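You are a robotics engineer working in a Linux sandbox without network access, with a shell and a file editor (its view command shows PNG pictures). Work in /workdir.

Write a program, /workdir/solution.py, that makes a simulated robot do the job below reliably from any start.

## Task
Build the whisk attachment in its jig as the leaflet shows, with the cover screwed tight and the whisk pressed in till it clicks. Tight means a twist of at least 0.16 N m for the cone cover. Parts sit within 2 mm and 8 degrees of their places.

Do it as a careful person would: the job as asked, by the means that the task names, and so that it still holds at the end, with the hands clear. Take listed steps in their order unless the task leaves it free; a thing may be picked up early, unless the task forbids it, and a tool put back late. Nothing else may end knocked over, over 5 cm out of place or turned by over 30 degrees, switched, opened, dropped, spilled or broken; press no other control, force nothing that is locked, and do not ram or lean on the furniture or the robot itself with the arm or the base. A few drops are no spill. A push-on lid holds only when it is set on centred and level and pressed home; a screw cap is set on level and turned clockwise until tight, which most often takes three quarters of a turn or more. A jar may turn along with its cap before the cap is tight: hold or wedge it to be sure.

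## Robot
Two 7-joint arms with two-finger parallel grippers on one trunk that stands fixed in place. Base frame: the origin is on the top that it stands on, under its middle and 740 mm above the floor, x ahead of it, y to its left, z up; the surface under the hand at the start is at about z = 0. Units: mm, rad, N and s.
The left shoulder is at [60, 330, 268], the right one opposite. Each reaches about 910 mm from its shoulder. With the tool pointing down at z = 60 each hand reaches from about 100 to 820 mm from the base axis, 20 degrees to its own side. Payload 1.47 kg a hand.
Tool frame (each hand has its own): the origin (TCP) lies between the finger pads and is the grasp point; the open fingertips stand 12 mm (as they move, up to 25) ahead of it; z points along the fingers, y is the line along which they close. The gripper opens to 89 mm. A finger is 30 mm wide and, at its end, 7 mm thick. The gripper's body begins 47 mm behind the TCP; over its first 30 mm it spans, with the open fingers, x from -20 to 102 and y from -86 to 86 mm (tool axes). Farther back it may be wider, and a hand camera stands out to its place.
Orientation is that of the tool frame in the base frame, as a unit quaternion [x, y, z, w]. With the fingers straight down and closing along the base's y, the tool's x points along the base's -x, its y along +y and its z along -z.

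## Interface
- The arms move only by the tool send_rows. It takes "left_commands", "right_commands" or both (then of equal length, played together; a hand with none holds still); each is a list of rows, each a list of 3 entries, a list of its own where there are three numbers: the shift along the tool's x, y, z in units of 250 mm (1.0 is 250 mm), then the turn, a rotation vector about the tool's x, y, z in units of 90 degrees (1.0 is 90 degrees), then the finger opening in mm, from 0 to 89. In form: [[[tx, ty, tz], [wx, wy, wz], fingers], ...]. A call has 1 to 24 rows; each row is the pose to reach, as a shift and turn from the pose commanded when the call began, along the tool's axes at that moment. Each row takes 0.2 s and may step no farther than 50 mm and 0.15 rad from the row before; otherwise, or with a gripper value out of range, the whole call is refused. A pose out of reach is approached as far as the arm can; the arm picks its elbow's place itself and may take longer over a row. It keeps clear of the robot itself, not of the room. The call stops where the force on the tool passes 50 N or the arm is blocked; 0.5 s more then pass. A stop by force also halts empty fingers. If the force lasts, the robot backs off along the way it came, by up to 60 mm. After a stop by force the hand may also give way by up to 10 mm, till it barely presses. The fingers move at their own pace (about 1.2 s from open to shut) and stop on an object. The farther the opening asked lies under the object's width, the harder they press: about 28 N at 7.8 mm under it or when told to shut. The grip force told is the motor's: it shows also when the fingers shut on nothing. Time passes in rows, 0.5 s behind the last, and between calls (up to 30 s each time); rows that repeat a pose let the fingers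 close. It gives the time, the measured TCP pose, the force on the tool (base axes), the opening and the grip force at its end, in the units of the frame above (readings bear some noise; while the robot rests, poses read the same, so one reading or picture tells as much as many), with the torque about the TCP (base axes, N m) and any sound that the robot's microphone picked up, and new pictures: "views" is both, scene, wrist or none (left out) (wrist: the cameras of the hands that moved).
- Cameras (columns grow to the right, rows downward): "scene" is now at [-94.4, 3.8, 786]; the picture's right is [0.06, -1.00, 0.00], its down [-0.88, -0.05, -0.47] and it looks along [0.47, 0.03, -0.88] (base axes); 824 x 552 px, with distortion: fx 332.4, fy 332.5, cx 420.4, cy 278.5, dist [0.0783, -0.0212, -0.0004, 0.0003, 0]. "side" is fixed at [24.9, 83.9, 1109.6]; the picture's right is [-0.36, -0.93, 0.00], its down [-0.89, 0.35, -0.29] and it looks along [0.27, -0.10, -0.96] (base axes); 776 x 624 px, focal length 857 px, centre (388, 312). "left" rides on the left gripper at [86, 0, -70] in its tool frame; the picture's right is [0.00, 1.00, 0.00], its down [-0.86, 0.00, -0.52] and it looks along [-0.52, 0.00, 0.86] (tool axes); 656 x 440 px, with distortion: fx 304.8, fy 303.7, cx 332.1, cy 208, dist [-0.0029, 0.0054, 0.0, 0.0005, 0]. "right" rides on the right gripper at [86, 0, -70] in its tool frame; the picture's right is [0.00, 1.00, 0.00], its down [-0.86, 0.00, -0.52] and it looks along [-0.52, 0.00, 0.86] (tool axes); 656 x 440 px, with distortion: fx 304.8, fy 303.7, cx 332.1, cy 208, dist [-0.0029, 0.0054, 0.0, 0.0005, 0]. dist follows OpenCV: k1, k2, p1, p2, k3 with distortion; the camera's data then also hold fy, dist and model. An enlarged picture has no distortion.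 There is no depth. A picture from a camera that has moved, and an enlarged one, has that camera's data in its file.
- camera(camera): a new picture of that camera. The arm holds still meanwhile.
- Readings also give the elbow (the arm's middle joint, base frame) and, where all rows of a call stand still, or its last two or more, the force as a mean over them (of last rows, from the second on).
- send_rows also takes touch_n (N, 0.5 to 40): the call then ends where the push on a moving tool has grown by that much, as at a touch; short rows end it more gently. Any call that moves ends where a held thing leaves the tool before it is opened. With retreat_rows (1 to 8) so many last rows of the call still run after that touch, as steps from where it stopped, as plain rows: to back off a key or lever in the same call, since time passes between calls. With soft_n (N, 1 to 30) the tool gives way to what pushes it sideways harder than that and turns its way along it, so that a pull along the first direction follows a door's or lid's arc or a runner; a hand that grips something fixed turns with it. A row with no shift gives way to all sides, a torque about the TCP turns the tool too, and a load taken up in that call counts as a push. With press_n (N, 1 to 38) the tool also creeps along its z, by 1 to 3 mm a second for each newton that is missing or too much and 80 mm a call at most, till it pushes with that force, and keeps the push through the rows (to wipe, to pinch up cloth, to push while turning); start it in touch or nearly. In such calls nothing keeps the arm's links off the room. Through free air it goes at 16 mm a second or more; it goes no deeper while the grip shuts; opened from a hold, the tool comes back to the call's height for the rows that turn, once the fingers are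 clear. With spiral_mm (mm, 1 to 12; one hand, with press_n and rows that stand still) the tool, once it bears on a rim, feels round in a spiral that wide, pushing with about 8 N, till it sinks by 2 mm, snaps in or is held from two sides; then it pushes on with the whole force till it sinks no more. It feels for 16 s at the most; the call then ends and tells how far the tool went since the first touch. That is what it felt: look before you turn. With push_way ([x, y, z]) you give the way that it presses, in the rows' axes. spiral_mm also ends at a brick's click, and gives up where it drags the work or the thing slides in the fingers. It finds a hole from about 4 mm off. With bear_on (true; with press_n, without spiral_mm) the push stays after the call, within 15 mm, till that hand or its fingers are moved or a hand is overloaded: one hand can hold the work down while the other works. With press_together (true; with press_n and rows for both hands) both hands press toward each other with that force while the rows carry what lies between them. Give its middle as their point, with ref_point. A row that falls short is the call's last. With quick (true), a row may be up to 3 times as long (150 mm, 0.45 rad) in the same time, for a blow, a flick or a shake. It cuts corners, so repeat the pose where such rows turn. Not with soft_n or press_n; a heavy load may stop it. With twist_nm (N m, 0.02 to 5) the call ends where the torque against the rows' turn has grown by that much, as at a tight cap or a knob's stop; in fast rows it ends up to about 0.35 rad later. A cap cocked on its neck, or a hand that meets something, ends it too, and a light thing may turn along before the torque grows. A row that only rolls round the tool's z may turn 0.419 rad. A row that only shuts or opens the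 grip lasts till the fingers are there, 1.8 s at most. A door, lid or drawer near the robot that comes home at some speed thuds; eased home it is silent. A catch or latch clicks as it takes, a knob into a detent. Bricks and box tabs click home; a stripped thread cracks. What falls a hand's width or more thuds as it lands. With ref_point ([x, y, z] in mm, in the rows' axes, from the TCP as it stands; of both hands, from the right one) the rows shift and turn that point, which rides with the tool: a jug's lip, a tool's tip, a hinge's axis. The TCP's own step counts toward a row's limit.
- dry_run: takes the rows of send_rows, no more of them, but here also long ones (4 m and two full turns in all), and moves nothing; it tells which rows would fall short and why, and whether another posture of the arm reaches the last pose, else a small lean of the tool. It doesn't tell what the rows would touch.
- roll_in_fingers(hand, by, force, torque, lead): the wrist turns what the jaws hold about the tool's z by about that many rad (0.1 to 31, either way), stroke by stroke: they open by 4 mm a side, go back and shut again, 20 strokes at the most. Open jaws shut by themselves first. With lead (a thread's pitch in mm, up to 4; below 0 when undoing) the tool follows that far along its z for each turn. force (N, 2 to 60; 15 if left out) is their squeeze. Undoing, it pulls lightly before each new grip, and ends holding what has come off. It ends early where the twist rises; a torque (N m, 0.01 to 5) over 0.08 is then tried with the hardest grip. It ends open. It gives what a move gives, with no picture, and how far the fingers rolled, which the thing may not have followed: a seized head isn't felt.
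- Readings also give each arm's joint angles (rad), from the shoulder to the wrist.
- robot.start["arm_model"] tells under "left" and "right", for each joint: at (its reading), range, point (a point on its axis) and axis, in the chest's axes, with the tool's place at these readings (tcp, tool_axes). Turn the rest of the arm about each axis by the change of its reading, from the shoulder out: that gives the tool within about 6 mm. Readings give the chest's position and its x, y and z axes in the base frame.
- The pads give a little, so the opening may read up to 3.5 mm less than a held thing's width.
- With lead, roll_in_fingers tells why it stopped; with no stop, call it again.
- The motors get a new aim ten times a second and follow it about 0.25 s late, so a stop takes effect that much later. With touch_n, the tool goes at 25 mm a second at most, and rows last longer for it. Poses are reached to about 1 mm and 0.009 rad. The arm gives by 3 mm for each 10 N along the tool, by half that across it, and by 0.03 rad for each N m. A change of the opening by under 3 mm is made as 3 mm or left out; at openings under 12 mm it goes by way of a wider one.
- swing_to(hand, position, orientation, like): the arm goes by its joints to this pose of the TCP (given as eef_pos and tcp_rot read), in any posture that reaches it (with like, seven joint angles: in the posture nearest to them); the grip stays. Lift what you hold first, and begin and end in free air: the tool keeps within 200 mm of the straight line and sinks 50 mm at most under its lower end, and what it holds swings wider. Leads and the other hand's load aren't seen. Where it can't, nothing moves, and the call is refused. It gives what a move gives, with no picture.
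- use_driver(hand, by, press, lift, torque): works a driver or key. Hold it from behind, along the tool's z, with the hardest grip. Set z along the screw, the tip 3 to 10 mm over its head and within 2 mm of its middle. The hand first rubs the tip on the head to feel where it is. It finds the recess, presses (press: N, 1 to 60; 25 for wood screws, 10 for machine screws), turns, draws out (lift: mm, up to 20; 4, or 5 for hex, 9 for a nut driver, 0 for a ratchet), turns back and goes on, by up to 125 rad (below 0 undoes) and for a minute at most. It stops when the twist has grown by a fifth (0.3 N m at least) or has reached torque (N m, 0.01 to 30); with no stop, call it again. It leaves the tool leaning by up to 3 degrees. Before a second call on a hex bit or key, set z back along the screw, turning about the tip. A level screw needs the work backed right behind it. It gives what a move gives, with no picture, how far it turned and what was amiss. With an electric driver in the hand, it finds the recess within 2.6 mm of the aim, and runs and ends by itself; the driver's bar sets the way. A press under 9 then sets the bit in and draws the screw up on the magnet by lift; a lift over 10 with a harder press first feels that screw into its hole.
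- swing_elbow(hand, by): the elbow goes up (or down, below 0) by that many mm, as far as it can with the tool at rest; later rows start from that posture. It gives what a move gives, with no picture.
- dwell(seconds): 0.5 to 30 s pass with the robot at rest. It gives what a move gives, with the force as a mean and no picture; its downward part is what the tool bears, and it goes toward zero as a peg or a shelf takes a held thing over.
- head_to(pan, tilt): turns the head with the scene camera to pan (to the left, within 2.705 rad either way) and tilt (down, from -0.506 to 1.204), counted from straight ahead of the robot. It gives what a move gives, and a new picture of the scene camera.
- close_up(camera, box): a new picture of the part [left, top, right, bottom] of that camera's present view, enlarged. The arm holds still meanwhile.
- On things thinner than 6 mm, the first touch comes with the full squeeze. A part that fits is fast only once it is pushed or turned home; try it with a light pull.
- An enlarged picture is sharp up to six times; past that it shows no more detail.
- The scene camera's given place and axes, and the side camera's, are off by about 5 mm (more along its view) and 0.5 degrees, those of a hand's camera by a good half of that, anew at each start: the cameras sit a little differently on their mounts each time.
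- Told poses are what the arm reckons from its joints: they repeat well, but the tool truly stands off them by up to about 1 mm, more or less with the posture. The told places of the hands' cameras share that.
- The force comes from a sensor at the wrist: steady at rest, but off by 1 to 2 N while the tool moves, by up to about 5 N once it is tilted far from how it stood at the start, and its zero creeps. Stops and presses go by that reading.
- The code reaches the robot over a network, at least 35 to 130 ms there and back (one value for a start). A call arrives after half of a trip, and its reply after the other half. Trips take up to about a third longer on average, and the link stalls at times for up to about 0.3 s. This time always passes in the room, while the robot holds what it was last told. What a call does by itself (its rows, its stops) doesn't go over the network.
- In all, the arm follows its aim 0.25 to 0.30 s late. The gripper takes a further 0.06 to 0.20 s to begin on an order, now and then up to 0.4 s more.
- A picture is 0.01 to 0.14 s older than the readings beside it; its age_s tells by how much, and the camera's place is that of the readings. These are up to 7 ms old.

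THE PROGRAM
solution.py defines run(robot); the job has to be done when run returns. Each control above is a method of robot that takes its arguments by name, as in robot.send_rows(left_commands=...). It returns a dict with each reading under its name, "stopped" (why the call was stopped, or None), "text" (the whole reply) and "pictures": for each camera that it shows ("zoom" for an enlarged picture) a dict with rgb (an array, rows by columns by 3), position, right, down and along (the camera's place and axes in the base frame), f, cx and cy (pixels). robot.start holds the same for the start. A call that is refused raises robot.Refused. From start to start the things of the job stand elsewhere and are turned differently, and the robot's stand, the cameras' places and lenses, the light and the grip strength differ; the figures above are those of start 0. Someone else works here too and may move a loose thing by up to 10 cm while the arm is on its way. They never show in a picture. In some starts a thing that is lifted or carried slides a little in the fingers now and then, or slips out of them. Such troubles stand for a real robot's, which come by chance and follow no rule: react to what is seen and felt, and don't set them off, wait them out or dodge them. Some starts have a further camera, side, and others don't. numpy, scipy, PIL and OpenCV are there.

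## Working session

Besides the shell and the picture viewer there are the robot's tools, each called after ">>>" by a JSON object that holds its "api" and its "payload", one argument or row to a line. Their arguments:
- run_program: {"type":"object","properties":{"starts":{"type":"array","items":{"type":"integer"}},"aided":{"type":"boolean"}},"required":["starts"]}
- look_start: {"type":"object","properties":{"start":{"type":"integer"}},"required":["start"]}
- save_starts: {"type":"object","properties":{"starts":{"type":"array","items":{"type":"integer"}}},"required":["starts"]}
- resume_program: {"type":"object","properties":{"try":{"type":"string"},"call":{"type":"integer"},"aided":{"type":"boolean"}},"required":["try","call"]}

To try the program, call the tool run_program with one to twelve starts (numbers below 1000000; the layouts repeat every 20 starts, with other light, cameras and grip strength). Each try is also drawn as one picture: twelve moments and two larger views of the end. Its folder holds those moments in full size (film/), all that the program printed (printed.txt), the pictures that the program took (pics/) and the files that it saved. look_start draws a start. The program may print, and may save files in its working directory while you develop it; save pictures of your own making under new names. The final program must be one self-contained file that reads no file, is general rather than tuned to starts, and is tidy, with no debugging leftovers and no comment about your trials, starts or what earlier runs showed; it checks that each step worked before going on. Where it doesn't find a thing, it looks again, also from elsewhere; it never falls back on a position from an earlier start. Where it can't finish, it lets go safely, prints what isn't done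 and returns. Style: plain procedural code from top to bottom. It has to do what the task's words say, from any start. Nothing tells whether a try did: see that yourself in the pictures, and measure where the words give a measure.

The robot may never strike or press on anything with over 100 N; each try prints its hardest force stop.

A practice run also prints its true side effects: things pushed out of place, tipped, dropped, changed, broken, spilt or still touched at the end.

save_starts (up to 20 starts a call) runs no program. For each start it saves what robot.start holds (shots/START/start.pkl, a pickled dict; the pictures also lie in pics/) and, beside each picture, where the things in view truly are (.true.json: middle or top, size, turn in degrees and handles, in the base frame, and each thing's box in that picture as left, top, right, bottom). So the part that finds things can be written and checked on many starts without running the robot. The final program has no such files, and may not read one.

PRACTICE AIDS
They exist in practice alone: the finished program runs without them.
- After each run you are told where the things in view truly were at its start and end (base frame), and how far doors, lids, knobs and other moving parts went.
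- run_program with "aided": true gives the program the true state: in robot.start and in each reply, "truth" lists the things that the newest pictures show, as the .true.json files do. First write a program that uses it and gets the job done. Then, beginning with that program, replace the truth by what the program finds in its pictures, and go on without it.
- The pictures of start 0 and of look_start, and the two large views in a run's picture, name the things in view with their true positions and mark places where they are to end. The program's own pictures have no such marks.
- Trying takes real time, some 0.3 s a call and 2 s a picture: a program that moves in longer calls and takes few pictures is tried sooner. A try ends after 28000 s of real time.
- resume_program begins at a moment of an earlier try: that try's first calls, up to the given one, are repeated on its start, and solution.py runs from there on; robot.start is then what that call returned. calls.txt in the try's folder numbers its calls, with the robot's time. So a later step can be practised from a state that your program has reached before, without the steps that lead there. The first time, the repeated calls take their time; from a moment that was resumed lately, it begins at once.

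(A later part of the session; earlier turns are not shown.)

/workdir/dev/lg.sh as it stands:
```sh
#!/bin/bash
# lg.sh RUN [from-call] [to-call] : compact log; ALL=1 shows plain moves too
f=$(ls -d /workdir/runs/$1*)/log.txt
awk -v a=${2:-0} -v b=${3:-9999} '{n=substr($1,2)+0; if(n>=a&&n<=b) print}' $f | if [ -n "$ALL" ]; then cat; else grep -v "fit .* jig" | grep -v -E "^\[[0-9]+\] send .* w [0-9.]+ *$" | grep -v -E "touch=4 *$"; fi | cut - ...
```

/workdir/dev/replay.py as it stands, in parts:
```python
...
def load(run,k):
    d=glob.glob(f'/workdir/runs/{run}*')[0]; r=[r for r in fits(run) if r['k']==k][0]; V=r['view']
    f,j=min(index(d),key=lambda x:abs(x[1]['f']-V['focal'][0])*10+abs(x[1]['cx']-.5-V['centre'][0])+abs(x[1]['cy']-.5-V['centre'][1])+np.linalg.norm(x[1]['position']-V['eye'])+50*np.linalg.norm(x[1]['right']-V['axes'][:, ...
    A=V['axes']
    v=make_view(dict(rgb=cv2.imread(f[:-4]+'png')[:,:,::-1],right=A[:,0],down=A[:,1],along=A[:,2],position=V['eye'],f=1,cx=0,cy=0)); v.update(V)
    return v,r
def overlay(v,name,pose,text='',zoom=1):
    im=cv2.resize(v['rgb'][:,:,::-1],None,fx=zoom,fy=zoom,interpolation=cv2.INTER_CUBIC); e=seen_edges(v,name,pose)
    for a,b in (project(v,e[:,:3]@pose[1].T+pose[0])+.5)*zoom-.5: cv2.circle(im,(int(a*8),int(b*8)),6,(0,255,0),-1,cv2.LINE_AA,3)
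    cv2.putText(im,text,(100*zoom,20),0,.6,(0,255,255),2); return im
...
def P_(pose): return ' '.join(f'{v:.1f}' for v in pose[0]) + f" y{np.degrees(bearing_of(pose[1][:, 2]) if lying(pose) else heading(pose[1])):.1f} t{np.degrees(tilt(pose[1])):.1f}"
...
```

```bash
cd /workdir && grep -n ">> take whisk" runs/049_start224/log.txt | head; ALL=1 W=300 dev/lg.sh 049_start224 262 345
```

```text
373:[282] >> take whisk
411:[318] >> take whisk
428:[331] >> take whisk
461:[363] >> take whisk
481:[382] >> take whisk
511:[411] >> take whisk
528:[424] >> take whisk
[262] send l 498.0 269.1 22.3 37.2 y34.0 l-0.2 F 0.5 -0.2 0.0 T 0.01 q 0.8 0.1 0.2 2.6 -0.0 0.5 -1.5 g 0.1 w 34.9  
[263] send l 499.0 268.3 22.3 27.5 y33.9 l-0.2 F 0.2 -0.1 0.3 T -0.01 q 0.8 0.1 0.2 2.6 -0.1 0.4 -1.5 g 0.0 w 34.9 touch=4 
[264] send l 500.4 268.6 22.4 28.0 y33.9 l0.2 F 0.4 0.2 0.3 T 0.01 q 0.8 0.1 0.2 2.6 -0.0 0.4 -1.6 g 2.9 w 17.6  
[264] >> line_up left 0
[265] send l 503.1 411.1 18.4 127.5 y29.7 l-0.3 F 0.7 0.0 0.0 T 0.0 q 0.6 0.1 0.1 2.2 -0.0 0.8 -1.9 g 2.6 w 17.6  
[266]   fit 98 seal 411.2 18.6 99.7 y-4.3 t1.1 s 0.83
[267]   fit 99 spindle 379.9 -0.0 47.1 y-174.7 t0.0 s 0.92
[267]   fit 100 spindle 379.9 -0.0 47.2 y-116.0 t0.0 s 0.92
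[268] send l 506.0 379.6 0.6 119.9 y29.2 l0.1 F 0.8 0.1 0.1 T 0.0 q 0.7 0.1 0.1 2.2 -0.0 0.8 -1.8 g 2.8 w 17.6  
[269] send l 507.4 381.3 -1.3 112.7 y29.2 l0.1 F -0.5 1.0 5.3 T -0.01 q 0.7 0.1 0.1 2.2 -0.0 0.8 -1.8 g 3.5 w 17.6 touch=7 
[270] send l 509.0 381.2 -1.2 112.4 y29.2 l0.1 F 0.5 -0.1 0.3 T -0.01 q 0.7 0.1 0.1 2.2 -0.0 0.8 -1.8 g 0.0 w 21.6  
[271] send l 509.8 380.8 -0.8 118.9 y29.2 l-0.1 F 0.6 0.0 0.1 T 0.0 q 0.7 0.1 0.1 2.2 -0.0 0.8 -1.8 g 0.0 w 21.6  
[272] send l 510.9 380.7 -0.7 118.7 y29.2 l-0.1 F 0.6 0.1 -0.1 T 0.0 q 0.7 0.1 0.1 2.2 -0.0 0.8 -1.8 g 0.0 w 26.5  
[273] send l 512.5 414.5 17.7 127.3 y29.2 l0.1 F 0.7 0.0 0.3 T 0.0 q 0.6 0.1 0.1 2.2 -0.0 0.8 -1.9 g 0.2 w 26.5  
[274]   fit 101 seal 381.8 1.5 78.2 y-4.8 t0.2 s 0.27
[274]   fit 102 seal 381.0 0.0 80.8 y-4.8 t1.3 s 0.28
[274]   srch 103 seal 383.7 0.7 76.0 y-0.0 t0.0 s 0.37
[274]   srch 104 seal 381.4 1.8 79.1 y-67.9 t17.8 s 0.6
[274]   srch 105 seal 382.5 1.4 82.6 y-139.8 t39.6 s 0.52
[274]   srch 106 seal 377.9 -1.7 87.8 y31.9 t102.6 s 0.47
[274]   fit 107 seal 377.2 -2.2 89.4 y29.2 t104.3 s 0.37
[274]   fit 108 seal 377.1 -2.3 89.8 y30.8 t104.4 s 0.37
[274]   fit 109 seal 381.9 1.5 84.1 y-134.8 t46.8 s 0.32
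[274]   fit 110 seal 381.8 1.5 84.5 y-134.1 t48.8 s 0.33
[274]   fit 111 seal 379.8 0.7 82.3 y-68.5 t19.0 s 0.94
[274]   fit 112 seal 379.8 0.7 82.3 y-68.6 t19.1 s 0.94
[275] send l 518.7 383.0 37.0 127.6 y86.5 l0.3 F 0.3 -0.1 0.1 T 0.0 q 0.7 0.0 0.1 2.3 0.0 0.8 -0.9 g 0.1 w 26.5  
[276]   fit 113 seal 381.4 1.4 76.8 y-4.8 t0.7 s 0.34
[276]   fit 114 seal 381.2 -0.4 80.2 y-4.8 t0.4 s 0.34
[276] >> stroke_seal left
[277] send l 520.8 376.7 5.2 125.2 y86.7 l-0.2 F 0.5 -0.3 0.3 T 0.0 q 0.7 0.1 0.1 2.2 -0.0 0.8 -0.8 g 21.8 w 0.0  
[278] send l 523.2 374.5 8.4 113.2 y86.7 l-0.2 F 0.2 0.0 0.5 T 0.0 q 0.7 0.1 0.1 2.3 -0.0 0.8 -0.8 g 21.7 w 0.0 touch=10 
[279] send l 524.1 374.2 7.2 121.5 y86.8 l-0.1 F 0.8 0.1 0.1 T -0.01 q 0.7 0.1 0.1 2.3 -0.0 0.8 -0.8 g 21.4 w 0.0  
[280] send l 525.7 374.7 7.8 121.4 y86.7 l-0.2 F 0.6 0.0 0.0 T -0.01 q 0.7 0.1 0.1 2.3 -0.0 0.8 -0.8 g 0.1 w 30.0  
[281] send l 527.3 383.5 36.9 127.6 y86.7 l-0.1 F 0.9 -0.3 0.3 T -0.01 q 0.6 0.0 0.1 2.3 -0.0 0.8 -0.9 g 0.1 w 30.0  
[282]   fit 115 seal 380.0 0.2 75.9 y-4.8 t0.9 s 0.95
[282] MARK 13 fitted
[282] >> take whisk
[283] send l 532.4 330.6 461.2 318.3 y74.4 l0.3 F 0.4 0.0 -0.2 T 0.0 q 0.2 -0.7 -0.5 2.3 -0.3 1.5 -2.0 g 0.0 w 30.0  
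[284] send l 533.2 330.9 460.0 320.6 y74.4 l-0.1 F 0.5 -0.3 0.0 T 0.0 q 0.2 -0.7 -0.5 2.3 -0.3 1.5 -2.0 g 0.0 w 30.0  
[285] send r 538.9 363.1 -164.2 96.6 y-149.7 l0.1 F 1.3 0.1 -0.1 T -0.01 q -0.6 -0.4 1.1 2.6 0.5 0.7 -0.4 g 0.0 w 27.6  
[286] send r 539.7 364.5 -165.6 96.6 y-149.7 l0.2 F 1.2 0.1 -0.1 T -0.01 q -0.6 -0.4 1.1 2.6 0.5 0.7 -0.4 g 0.0 w 27.6  
[287]   srchw 335.5 -181.5 5.5 y29.6 t82.6 1.16
[287]   fit 116 whisk 335.3 -181.8 5.4 y29.6 t82.9 s 0.63
[288] send r 541.4 361.2 -167.6 66.5 y-150.2 l-0.3 F 1.3 0.1 0.1 T 0.0 q -0.7 -0.3 1.2 2.7 0.4 0.6 -0.3 g 0.0 w 27.6  
[289] send r 543.6 361.3 -166.7 27.5 y-150.7 l-0.0 F 1.3 0.4 0.0 T -0.01 q -1.3 -0.1 1.9 2.7 0.3 0.4 -0.2 g 0.1 w 27.6 touch=4 
[290] send r 545.2 361.3 -166.6 27.0 y-150.7 l0.2 F 1.5 0.2 0.3 T -0.02 q -1.3 -0.1 1.9 2.7 0.3 0.4 -0.2 g 27.0 w 14.0  
[290] >> insert_whisk right
[291] dry every row is in reach
[292] send r 550.8 353.6 -127.0 50.6 y-63.5 l41.0 F 1.5 0.1 -0.7 T 0.12 q -1.3 1.1 1.3 2.6 -0.6 0.7 -1.4 g 0.4 w 14.0  
[293] send r 553.3 351.5 -79.1 130.6 y-69.1 l83.1 F 2.0 -0.2 -1.7 T 0.24 q -1.4 1.6 1.3 2.5 -0.3 0.8 -1.7 g 27.1 w 14.0  
[294]   fit 117 whisk 343.3 -57.4 98.1 y174.0 t0.6 s 0.56
[295]   fit 118 spindle 380.9 -0.2 47.7 y-76.0 t0.0 s 0.94
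[295]   fit 119 spindle 380.9 -0.5 48.0 y-6.7 t0.0 s 0.93
[296] send r 556.7 388.3 -22.1 122.5 y-69.1 l83.2 F 2.1 0.0 -1.3 T 0.28 q -1.1 1.7 1.3 2.4 -0.3 0.7 -1.6 g 26.6 w 14.0  
[297] send r 558.6 389.3 -22.1 114.4 y-69.1 l83.6 F 2.1 -0.5 -1.2 T 0.25 q -1.1 1.7 1.3 2.3 -0.3 0.7 -1.6 g 26.4 w 14.0 touch=3 stopped in row 7 (right hand): TOUCH
[298] send r 575.8 389.8 -21.1 110.2 y-68.9 l84.2 F 1.0 -0.4 6.9 T 0.31 q -1.1 1.7 1.3 2.3 -0.3 0.7 -1.7 g 27.3 w 14.0 press=8 spira=3 the right tool went since the first touch: [0.4, 1.4, -2.3]
[299] send r 577.0 391.1 -21.9 110.7 y-69.5 l83.7 F 2.3 0.1 -0.7 T 0.26 q -1.1 1.7 1.3 2.3 -0.3 0.7 -1.7 g 27.2 w 14.0 touch=3 stopped in row 3 (right hand): TOUCH
[300] send r 578.8 390.7 -22.0 109.5 y-69.3 l83.8 F 1.1 -2.5 13.8 T 0.34 q -1.1 1.7 1.2 2.3 -0.3 0.7 -1.7 g 27.2 w 14.0 press=14 
[301] send r 580.6 390.6 -22.1 109.1 y-69.3 l84.2 F 0.6 -4.2 19.8 T 0.33 q -1.1 1.7 1.2 2.3 -0.3 0.7 -1.7 g 27.1 w 13.6 press=20 
[302] send r 582.4 390.5 -22.0 108.0 y-69.3 l84.2 F 1.1 -4.2 21.2 T 0.31 q -1.1 1.7 1.2 2.3 -0.3 0.7 -1.7 g 27.1 w 13.6 press=23 
[303] send r 584.2 390.3 -21.8 104.1 y-69.3 l84.5 F 2.3 -2.3 25.6 T 0.28 q -1.1 1.7 1.2 2.3 -0.3 0.7 -1.7 g 27.1 w 13.6 press=26 
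[304] send r 585.7 392.2 -20.0 101.2 y-69.7 l83.6 F 4.5 4.1 17.8 T 0.19 q -1.1 1.7 1.2 2.3 -0.3 0.7 -1.7 g 0.1 w 39.6  
[305] send r 587.7 417.6 -92.6 102.1 y-70.0 l82.4 F 2.4 -0.1 -1.0 T 0.32 q -1.3 1.7 1.3 2.3 -0.3 0.9 -1.7 g 0.1 w 39.6  
[306]   fit 120 whisk 384.8 4.8 75.6 y173.2 t0.7 s 0.15
[306] TROUBLE the whisk doesn't stand in the spindle
[306] MARK trouble
[306] >> survey
[307] swin l 589.6 330.2 460.0 320.2 y74.5 l0.1 F 0.5 -0.2 0.0 T -0.01 q 0.8 -1.0 -0.7 2.3 -0.6 1.7 -1.6 g 0.0 w 30.0  
[308] send r 593.0 331.2 -460.4 318.9 y-74.5 l-0.1 F 1.1 0.5 0.0 T -0.01 q -2.2 1.1 2.4 2.3 -0.7 1.8 -1.5 g 0.1 w 39.6  
[309] swin r 597.6 330.1 -459.6 319.7 y-74.7 l0.0 F 1.1 0.4 0.2 T 0.0 q 0.8 -1.0 -0.7 2.3 -0.6 1.7 -1.6 g 0.0 w 39.6  
[310] head r 598.6 329.8 -459.8 320.3 y-74.3 l0.0 F 1.1 0.4 0.1 T -0.01 q 0.8 -1.0 -0.7 2.3 -0.6 1.7 -1.6 g 0.1 w 39.6 pan=0.0 tilt=1.09 
[317] swin l 602.7 330.2 460.4 319.9 y74.6 l0.1 F 0.3 0.1 0.2 T -0.01 q -0.4 -0.6 -0.0 2.3 -0.0 1.4 -2.3 g 0.0 w 30.0  
[318] swin r 604.9 330.1 -460.0 320.1 y-74.5 l0.0 F 1.3 0.3 0.3 T -0.02 q -0.4 -0.6 -0.0 2.3 -0.0 1.4 -2.3 g 0.0 w 39.6  
[318] NOTED 3s whisk 477 19 T83 MISSING []
[318] >> take whisk
[319] dry every row is in reach
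[320] send r 615.4 460.6 34.6 99.8 y-44.4 l23.2 F 1.5 0.0 -0.1 T 0.05 q 0.2 0.5 0.5 1.9 0.2 0.9 -1.9 g 0.0 w 27.6  
[321]   srchw 474.3 17.9 5.5 y134.8 t82.6 1.21
[321]   fit 121 whisk 474.4 18.6 5.5 y135.2 t82.7 s 0.63
[322] send r 616.9 459.2 33.6 74.8 y-44.8 l22.5 F 1.6 0.1 0.1 T 0.06 q 0.2 0.5 0.5 1.9 0.2 0.9 -1.9 g 0.0 w 27.6  
[323] send r 619.3 457.5 34.8 30.1 y-44.8 l22.8 F 1.6 0.2 0.0 T 0.07 q 0.2 0.6 0.4 1.9 0.2 0.8 -1.9 g 0.1 w 27.6 touch=4 
[324] send r 620.7 457.6 34.7 30.0 y-44.9 l23.2 F 1.8 -0.2 0.1 T 0.07 q 0.2 0.6 0.4 1.9 0.2 0.8 -1.9 g 27.1 w 14.0  
[324] >> put_down right
[325] send r 622.0 458.0 34.8 46.4 y-44.9 l23.1 F 1.7 0.0 -0.4 T 0.07 q 0.2 0.6 0.5 1.9 0.2 0.8 -1.9 g 26.7 w 14.0  
[326] dry every row is in reach
[327] send r 624.7 342.0 139.5 49.0 y-38.2 l22.9 F 1.6 0.1 -0.4 T 0.05 q 0.4 0.6 0.5 1.9 0.2 0.7 -1.7 g 27.0 w 14.0  
[328] send r 627.3 341.4 139.4 30.3 y-38.2 l22.9 F 1.2 0.4 0.5 T 0.04 q 0.4 0.6 0.5 1.9 0.2 0.7 -1.7 g 26.7 w 14.0 touch=3 stopped in row 10 (right hand): TOUCH
[329] send r 629.0 341.4 139.4 30.2 y-38.2 l23.1 F 1.6 0.2 0.1 T 0.05 q 0.4 0.6 0.5 1.9 0.2 0.7 -1.7 g 0.1 w 18.8  
[330] send r 630.0 341.6 139.8 38.3 y-38.3 l23.0 F 1.4 0.2 0.0 T 0.05 q 0.4 0.6 0.5 1.9 0.2 0.7 -1.7 g 0.1 w 18.8  
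[331] send r 631.0 341.6 138.9 38.4 y-38.3 l23.0 F 1.6 0.1 0.3 T 0.05 q 0.4 0.6 0.5 1.9 0.2 0.7 -1.7 g 0.1 w 23.7  
[331] MARK 13 fitted
[331] >> take whisk
[332] send r 634.3 335.5 143.3 96.4 y-38.2 l0.1 F 1.5 0.4 0.2 T -0.01 q 0.7 0.4 0.4 1.9 -0.2 0.9 -1.3 g 0.0 w 27.6  
[333]   srchw 360.1 125.4 5.5 y141.9 t82.6 1.18
[333]   fit 122 whisk 360.1 125.2 5.1 y141.9 t82.5 s 0.69
[334] send r 636.0 337.5 143.8 66.7 y-38.2 l0.1 F 1.5 0.5 0.2 T -0.01 q 0.7 0.5 0.4 1.9 -0.3 0.8 -1.3 g 0.1 w 27.6  
[335] send r 638.2 336.8 143.0 27.1 y-38.3 l-0.1 F 2.6 0.2 0.2 T -0.01 q 0.7 0.6 0.4 1.9 -0.3 0.7 -1.2 g 0.1 w 27.6 touch=4 
[336] send r 639.9 336.3 143.8 27.0 y-38.2 l-0.3 F 1.1 0.3 0.3 T 0.01 q 0.7 0.6 0.4 1.9 -0.3 0.7 -1.2 g 27.2 w 14.0  
[336] >> insert_whisk right
[337] dry every row is in reach
[338] send r 645.1 353.0 -78.5 131.0 y-69.2 l82.2 F 2.2 0.0 -1.1 T 0.28 q -0.7 0.5 0.8 2.4 1.1 1.3 -2.7 g 27.0 w 14.0  
[339] send r 646.1 351.8 -79.5 131.9 y-69.1 l82.2 F 1.9 -0.2 -1.4 T 0.26 q -0.7 0.5 0.8 2.4 1.1 1.3 -2.7 g 27.0 w 14.0  
[340]   fit 123 whisk 344.8 -63.4 99.1 y138.1 t0.6 s 0.73
[341]   fit 124 spindle 379.2 -5.4 46.6 y93.3 t0.0 s 0.15
[342] send r 648.6 386.8 -16.4 124.0 y-68.9 l82.5 F 2.3 0.0 -1.2 T 0.3 q -0.5 0.6 0.8 2.3 1.1 1.1 -2.6 g 26.8 w 14.0  
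[343] send r 651.5 387.0 -16.8 105.7 y-68.9 l82.5 F 2.2 0.5 -0.3 T 0.29 q -0.5 0.7 0.8 2.3 1.1 1.1 -2.6 g 26.6 w 14.0 touch=3 stopped in row 10 (right hand): TOUCH
[344] send r 653.4 386.0 -12.6 102.9 y-69.0 l83.5 F 1.8 4.3 13.4 T 0.24 q -0.5 0.7 0.8 2.2 1.1 1.1 -2.7 g 27.0 w 14.0 press=14 
[345] send r 655.2 386.0 -12.4 102.9 y-69.0 l83.5 F 1.5 4.0 19.0 T 0.24 q -0.5 0.7 0.8 2.2 1.1 1.1 -2.7 g 26.9 w 14.0 press=20 
```

```bash
cd /workdir && ALL=1 W=260 dev/lg.sh 049_start220 45 54; ALL=1 W=260 dev/lg.sh 049_start220 86 94; cat dev/mont.py; python dev/mont.py 049_start220 23 24 25 26; cp tmp/m.jpg tmp/m1.jpg; python dev/mont.py 049_start224 115 117 118 119 120 124; cp tmp/m.jpg tmp/m2.jpg
```

```text
[45]   fit 21 cup 381.0 -49.3 9.2 y89.6 t0.2 s 0.82
[45]   fit 22 cup 381.0 -49.3 9.2 y89.6 t0.2 s 0.82
[45] MARK 1 fitted
[45] >> take bush
[46] send r 92.2 330.6 -460.2 320.9 y-74.6 l0.1 F 0.0 -0.1 -0.5 T 0.0 q -0.1 -0.6 -0.2 2.3 -0.1 1.4 -2.1 g 0.0 w 61.2  
[47] send l 96.5 461.2 73.3 57.5 y21.6 l0.1 F 0.3 -0.2 0.0 T 0.0 q 0.6 0.3 0.0 2.2 -0.0 0.6 -2.2 g 0.0 w 34.0  
[48]   srch 23 bush 460.5 76.0 0.1 y-0.0 t0.0 s 1.02
[49] send l 97.8 460.9 76.4 38.7 y21.4 l0.1 F 0.0 0.0 -0.2 T -0.01 q 0.5 0.3 0.0 2.2 -0.0 0.6 -2.2 g 0.0 w 34.0  
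[50] send l 98.8 460.7 75.5 30.6 y21.6 l0.1 F 0.2 -0.2 -0.1 T 0.0 q 0.5 0.4 0.0 2.2 -0.0 0.6 -2.2 g 0.1 w 34.0 touch=4 
[51] send l 100.5 460.6 75.5 31.0 y21.4 l-0.5 F 0.3 1.0 1.8 T -0.02 q 0.6 0.3 0.0 2.2 -0.0 0.6 -2.2 g 22.3 w 0.0  
[52] send l 101.8 460.5 74.7 31.5 y21.4 l-0.5 F -0.5 -0.1 3.4 T -0.01 q 0.6 0.3 0.0 2.2 -0.0 0.6 -2.2 g 0.0 w 4.0  
[53] send l 102.6 460.2 75.9 37.4 y21.4 l-0.5 F 0.2 -0.2 -0.3 T 0.0 q 0.5 0.3 0.0 2.2 -0.0 0.6 -2.2 g 0.1 w 4.0  
[54] send l 103.7 460.3 75.8 37.7 y21.4 l-0.5 F 0.3 -0.2 -0.3 T 0.0 q 0.5 0.3 0.0 2.2 -0.0 0.6 -2.2 g 0.0 w 10.0  
[54] TROUBLE the fingers didn't shut on the bush
[54] MARK trouble
[54] >> survey
[86] swin r 160.8 330.5 -460.2 319.5 y-74.2 l-0.2 F -0.2 -0.4 -0.3 T 0.0 q -0.4 -0.6 -0.0 2.3 -0.0 1.4 -2.3 g 0.1 w 61.2  
[86] NOTED 11s whisk 570 -266 T83; cover 229 299; carrier 361 105; ring gear 321 197; spindle 412 -413; sun pinion 327 -232; seal 338 255; bearing 237 -122; spacer 372 -222; bush 463 72; planet 282 22; planet 296 -134; planet 467 -50 MISSING []
[86] >> take bush
[87] send l 180.7 462.6 72.2 58.0 y21.4 l-0.0 F 0.3 0.0 0.0 T 0.01 q 0.1 0.3 0.4 2.2 -0.2 0.7 -2.0 g 0.0 w 34.0  
[88]   srch 25 bush 461.4 74.1 0.2 y-0.0 t0.0 s 1.02
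[89] send l 181.9 461.2 73.4 38.8 y21.4 l-0.0 F 0.4 -0.1 0.1 T -0.02 q 0.2 0.4 0.4 2.2 -0.3 0.6 -2.0 g 0.1 w 34.0  
[90] send l 183.0 462.3 73.9 29.6 y21.4 l-0.0 F 0.2 -0.1 0.1 T 0.0 q 0.2 0.4 0.4 2.2 -0.3 0.6 -2.0 g 0.1 w 34.0 touch=4 
[91] send l 184.2 462.4 75.2 31.3 y21.6 l0.1 F 1.4 0.3 2.5 T 0.0 q 0.1 0.4 0.4 2.2 -0.3 0.6 -2.0 g 22.6 w 0.0  stopped in row 1 (left hand): the held thing left the tool; the commanded pose is now the measured one
[92] send l 186.0 462.0 75.5 31.6 y21.6 l0.1 F -0.1 -0.3 0.3 T -0.01 q 0.1 0.4 0.4 2.2 -0.3 0.6 -2.0 g 0.0 w 4.0  
[93] send l 186.9 462.1 75.4 38.7 y21.6 l-0.1 F 0.2 0.0 -0.1 T -0.02 q 0.1 0.4 0.4 2.2 -0.3 0.6 -2.0 g 0.1 w 4.0  
[94] send l 187.9 462.3 75.2 38.9 y21.6 l-0.1 F 0.2 0.0 -0.2 T -0.02 q 0.1 0.4 0.4 2.2 -0.3 0.6 -2.0 g 0.0 w 7.9  
[94] TROUBLE the fingers didn't shut on the bush
[94] MARK trouble
[94] >> survey
import sys,glob,cv2,numpy as np,os
run=glob.glob(f'/workdir/runs/{sys.argv[1]}*')[0]; ks=[]
for a in sys.argv[2:]:
    ks+=list(range(int(a.split('-')[0]),int(a.split('-')[1])+1)) if '-' in a else [a if a[0]=='p' else int(a)]
if os.path.exists('/workdir/tmp/m.jpg'): os.remove('/workdir/tmp/m.jpg')
W=400 if len(ks)>6 else 520; n=4 if len(ks)>6 else 3
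ims=[cv2.imread(f'{run}/fit{k:03d}.jpg' if isinstance(k,int) else glob.glob(f'{run}/pics/{int(k[1:]):03d}_*.png')[0]) for k in ks]
ims=[cv2.resize(i[:,(i.shape[1]-int(i.shape[0]*1.1))//2:][:,:int(i.shape[0]*1.1)],(W,int(W/1.1)),interpolation=cv2.INTER_AREA) for i in ims if i is not None]
n=min(n,len(ims))
while len(ims)%n: ims.append(ims[0]*0)
cv2.imwrite('/workdir/tmp/m.jpg',np.vstack([np.hstack(ims[k:k+n]) for k in range(0,len(ims),n)]),[1,90])
```

View /workdir/tmp/m1.jpg

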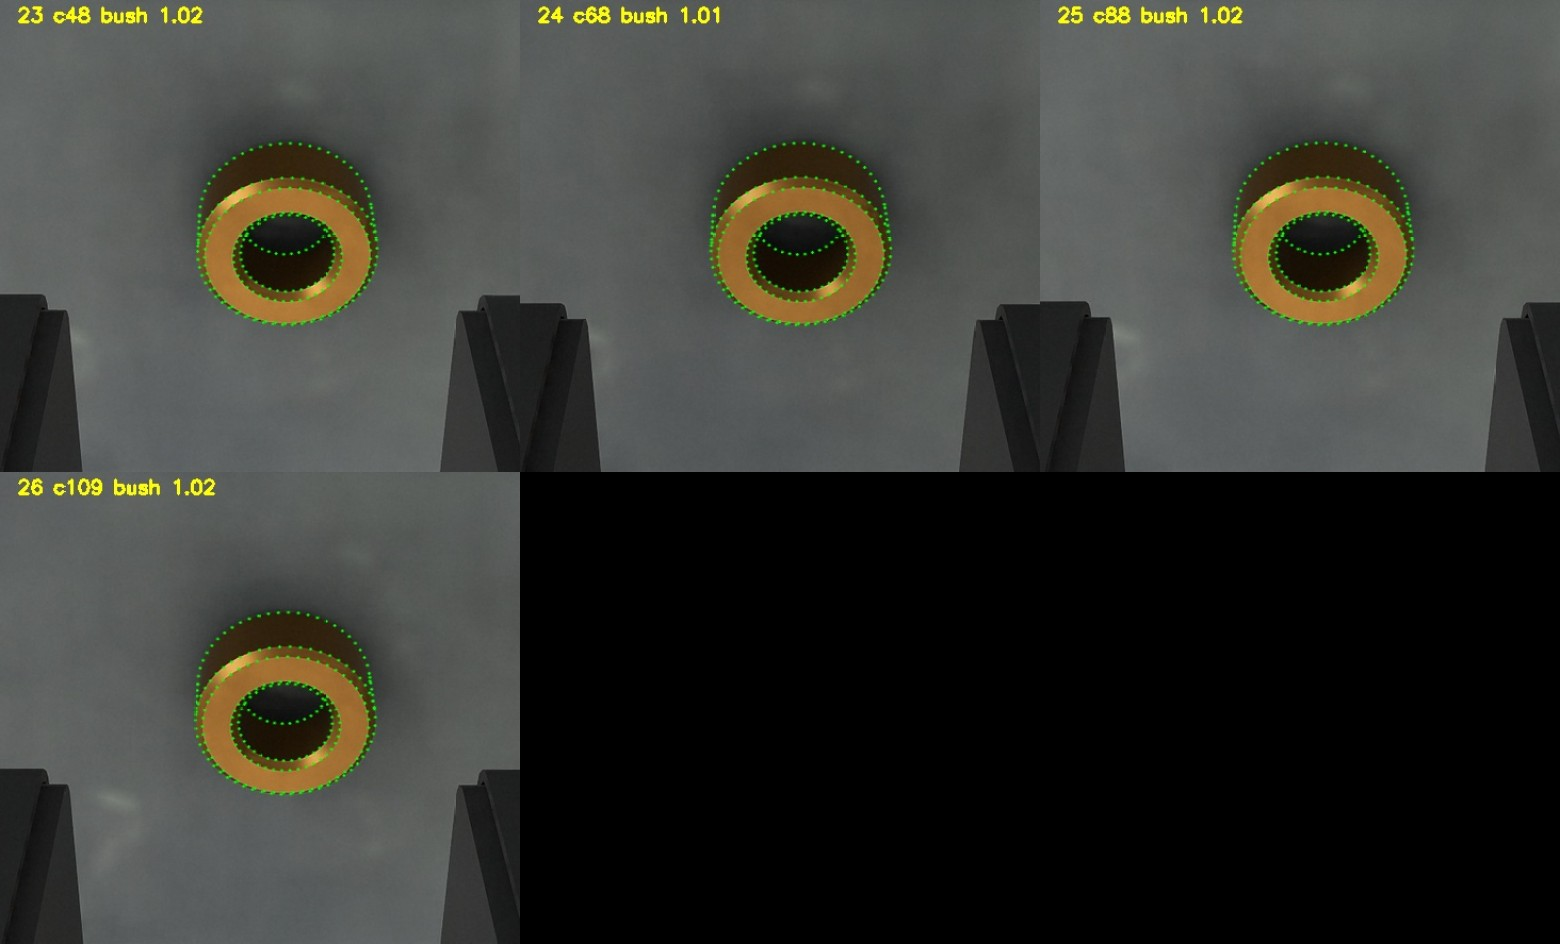

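View /workdir/tmp/m2.jpg

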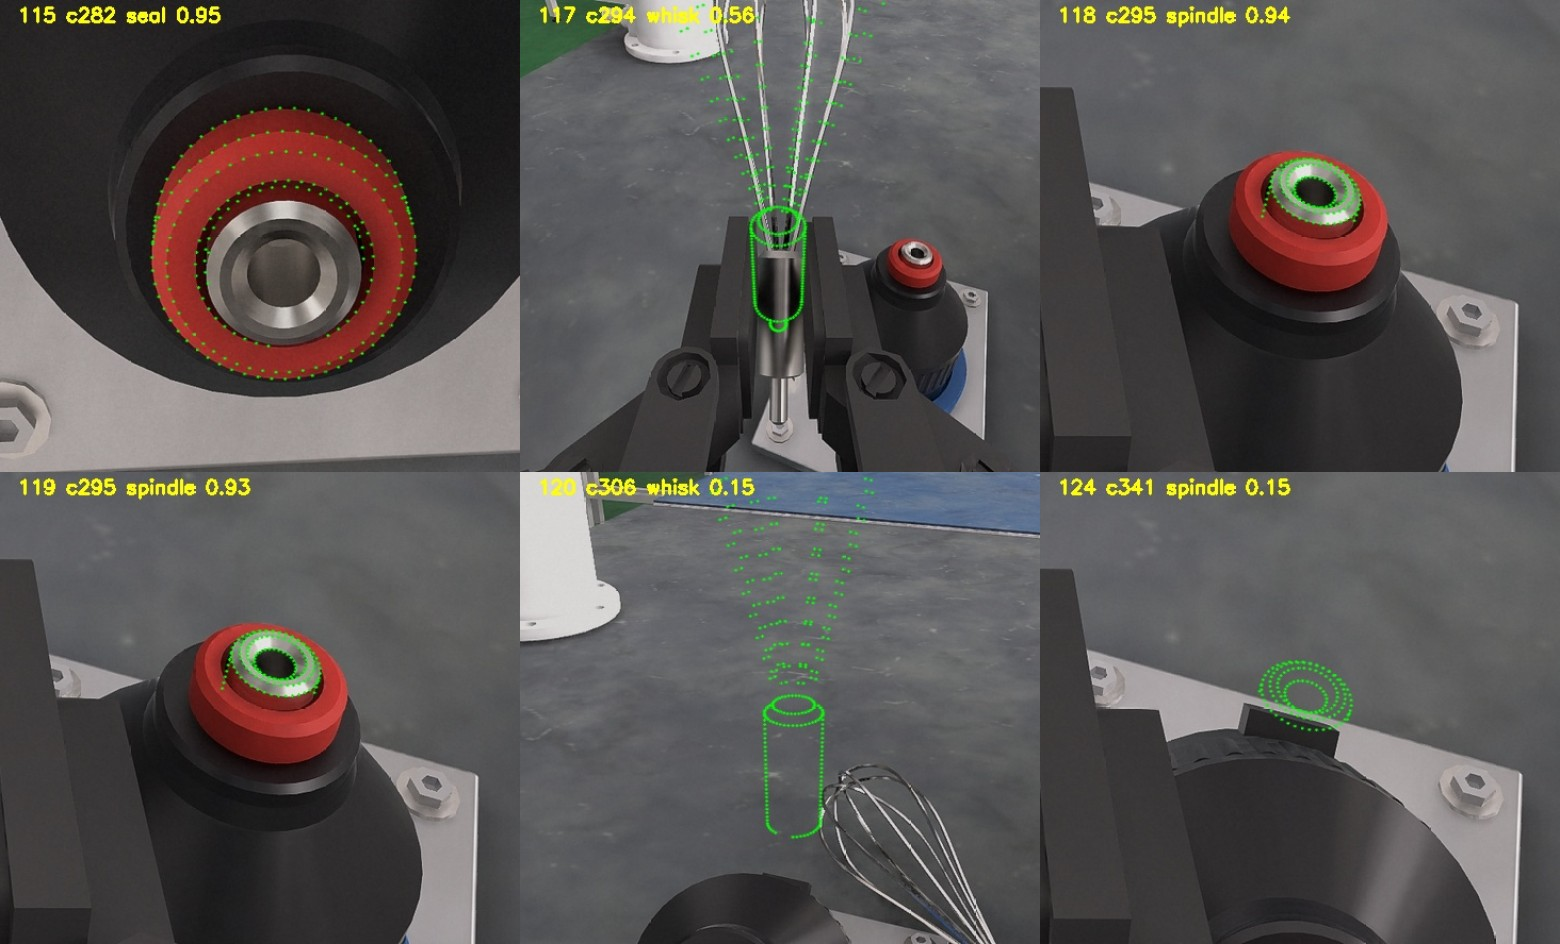

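```bash
cd /workdir && export OMP_NUM_THREADS=1 && for d in runs/04[1-9]_start*; do awk -v d=$d '/>> insert_whisk/{t=1;s=""} t&&/fit [0-9]+ whisk/{s=s" |"$3" z"$7" "$9" "$11} t&&/touch=3/{s=s" T"$7} t&&/spira/{s=s" SP"$7} t&&/press=14/{print substr(d,6), s, "P"$7; t=0} t&&/TROUBLE/{print substr(d,6), s, $0; t=0}' $d/log.txt; done | cut -c1-200; python - <<'E'
exec(open('dev/replay.py').read())
ims=[]
for run,k in (('049_start224',117),('049_start224',123)):
    v,r=load(run,k); ims.append(overlay(v,'whisk',r['out'],str(k),2)[:,300:-300]); print(v['rgb'].shape, P_(r['pose']), P_(r['out']), v['eye'])
cv2.imwrite('tmp/m.jpg',np.hstack(ims))
E
```

```text
044_start160  |95 z97.8 t0.5 0.63 T109.1 P108.8
044_start161  |139 z99.1 t1.3 0.66 T117.7 SP107.2 T107.6 P106.8
044_start162  |102 z97.5 t0.5 0.72 T110.1 P109.7
044_start163  |110 z98.2 t0.2 0.55 T118.4 SP108.6 T108.6 P108.6
044_start167  |113 z98.0 t0.1 0.7 T109.8 P109.3
044_start170  |102 z97.1 t0.5 0.67 T116.2 SP106.4 T106.6 P106.1
044_start171  |93 z97.5 t0.6 0.67 T109.5 P109.0
044_start174  |109 z97.5 t0.6 0.7 T120.0 SP109.8 T110.1 P109.4
044_start175  |92 z97.8 t0.8 0.67 T109.4 P109.0
044_start178  |92 z98.0 t0.3 0.68 T119.8 SP109.9 T109.9 P109.6
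046_start128  |22 z97.5 t0.2 0.62 T119.0 SP109.5 T109.7 |25 z77.0 t0.3 0.84 T254.2 P251.7
047_start200  |121 z98.7 t0.8 0.7 T110.1 P109.6
047_start201  [410] TROUBLE the whisk slipped out of the fingers
047_start201  |118 z97.8 t0.5 0.59 T127.8 SP115.7 T115.7 P115.2
047_start202  [375] TROUBLE the whisk slipped out of the fingers
047_start202  |160 z98.1 t0.5 0.71 T109.4 P109.0
047_start206  |120 z98.7 t0.4 0.71 T119.3 SP109.3 T109.6 P109.0
047_start208  |639 z99.1 t0.5 0.63 T118.6 SP108.9 T109.0 P109.0
047_start209  [471] TROUBLE the whisk slipped out of the fingers
047_start209  |342 z98.3 t0.7 0.59 T118.7 SP108.4 T108.7 P108.4
047_start213  |137 z97.9 t0.4 0.64 T109.5 P109.2
048_start207  |153 z98.5 t0.2 0.63 T109.4 P108.9
048_start210  |170 z97.9 t0.5 0.64 T118.4 SP106.3 T106.3 P106.0
048_start211  |148 z96.7 t0.5 0.74 T110.0 P108.4
048_start214  |162 z98.2 t0.8 0.62 T119.3 SP110.3 T110.0 P109.4
048_start215  |110 z97.6 t1.0 0.66 T119.7 SP109.8 T110.1 P109.5
048_start216  |134 z97.7 t0.5 0.68 T108.9 P108.5
048_start218  [477] TROUBLE the whisk slipped out of the fingers
048_start218  |351 z97.6 t0.4 0.66 T109.5 P107.8
048_start219  |103 z98.9 t0.5 0.67 T117.1 SP105.4 T105.4 P104.9
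049_start221  |112 z98.9 t0.6 0.72 T109.7 P109.1
049_start222  |119 z98.9 t0.5 0.69 T109.3 P108.8
049_start224  |117 z98.1 t0.6 0.56 T114.4 SP110.2 T110.7 P109.5
049_start224  |123 z99.1 t0.6 0.73 T105.7 P102.9
049_start224  [370] TROUBLE the whisk slipped out of the fingers
049_start224  |128 z98.9 t0.9 0.65 T104.7 P87.3
049_start224  |133 z98.0 t0.6 0.69 T102.9 P68.4
049_start225  |956 z99.2 t0.4 0.58 T109.8 P109.1
049_start226  |124 z97.8 t1.0 0.64 T109.5 P109.1
049_start227  |98 z96.6 t0.6 0.66 T109.5 P107.9
049_start228  |112 z97.4 t0.5 0.59 T109.2 P108.8
049_start229  |108 z97.6 t0.9 0.62 T109.7 P109.2
049_start230  |117 z97.7 t0.3 0.66 T110.3 P109.9
049_start231  |102 z97.3 t0.3 0.68 T109.0 P108.6
(444, 656, 3) 343.6 -57.4 98.0 y173.7 t0.6 343.3 -57.4 98.1 y174.0 t0.6 [ 372.29063378 -135.69339621  224.08247877]
(444, 656, 3) 345.1 -63.1 99.1 y138.5 t0.1 344.8 -63.4 99.1 y138.1 t0.6 [ 372.10982712 -134.57838111  226.3939694 ]
```

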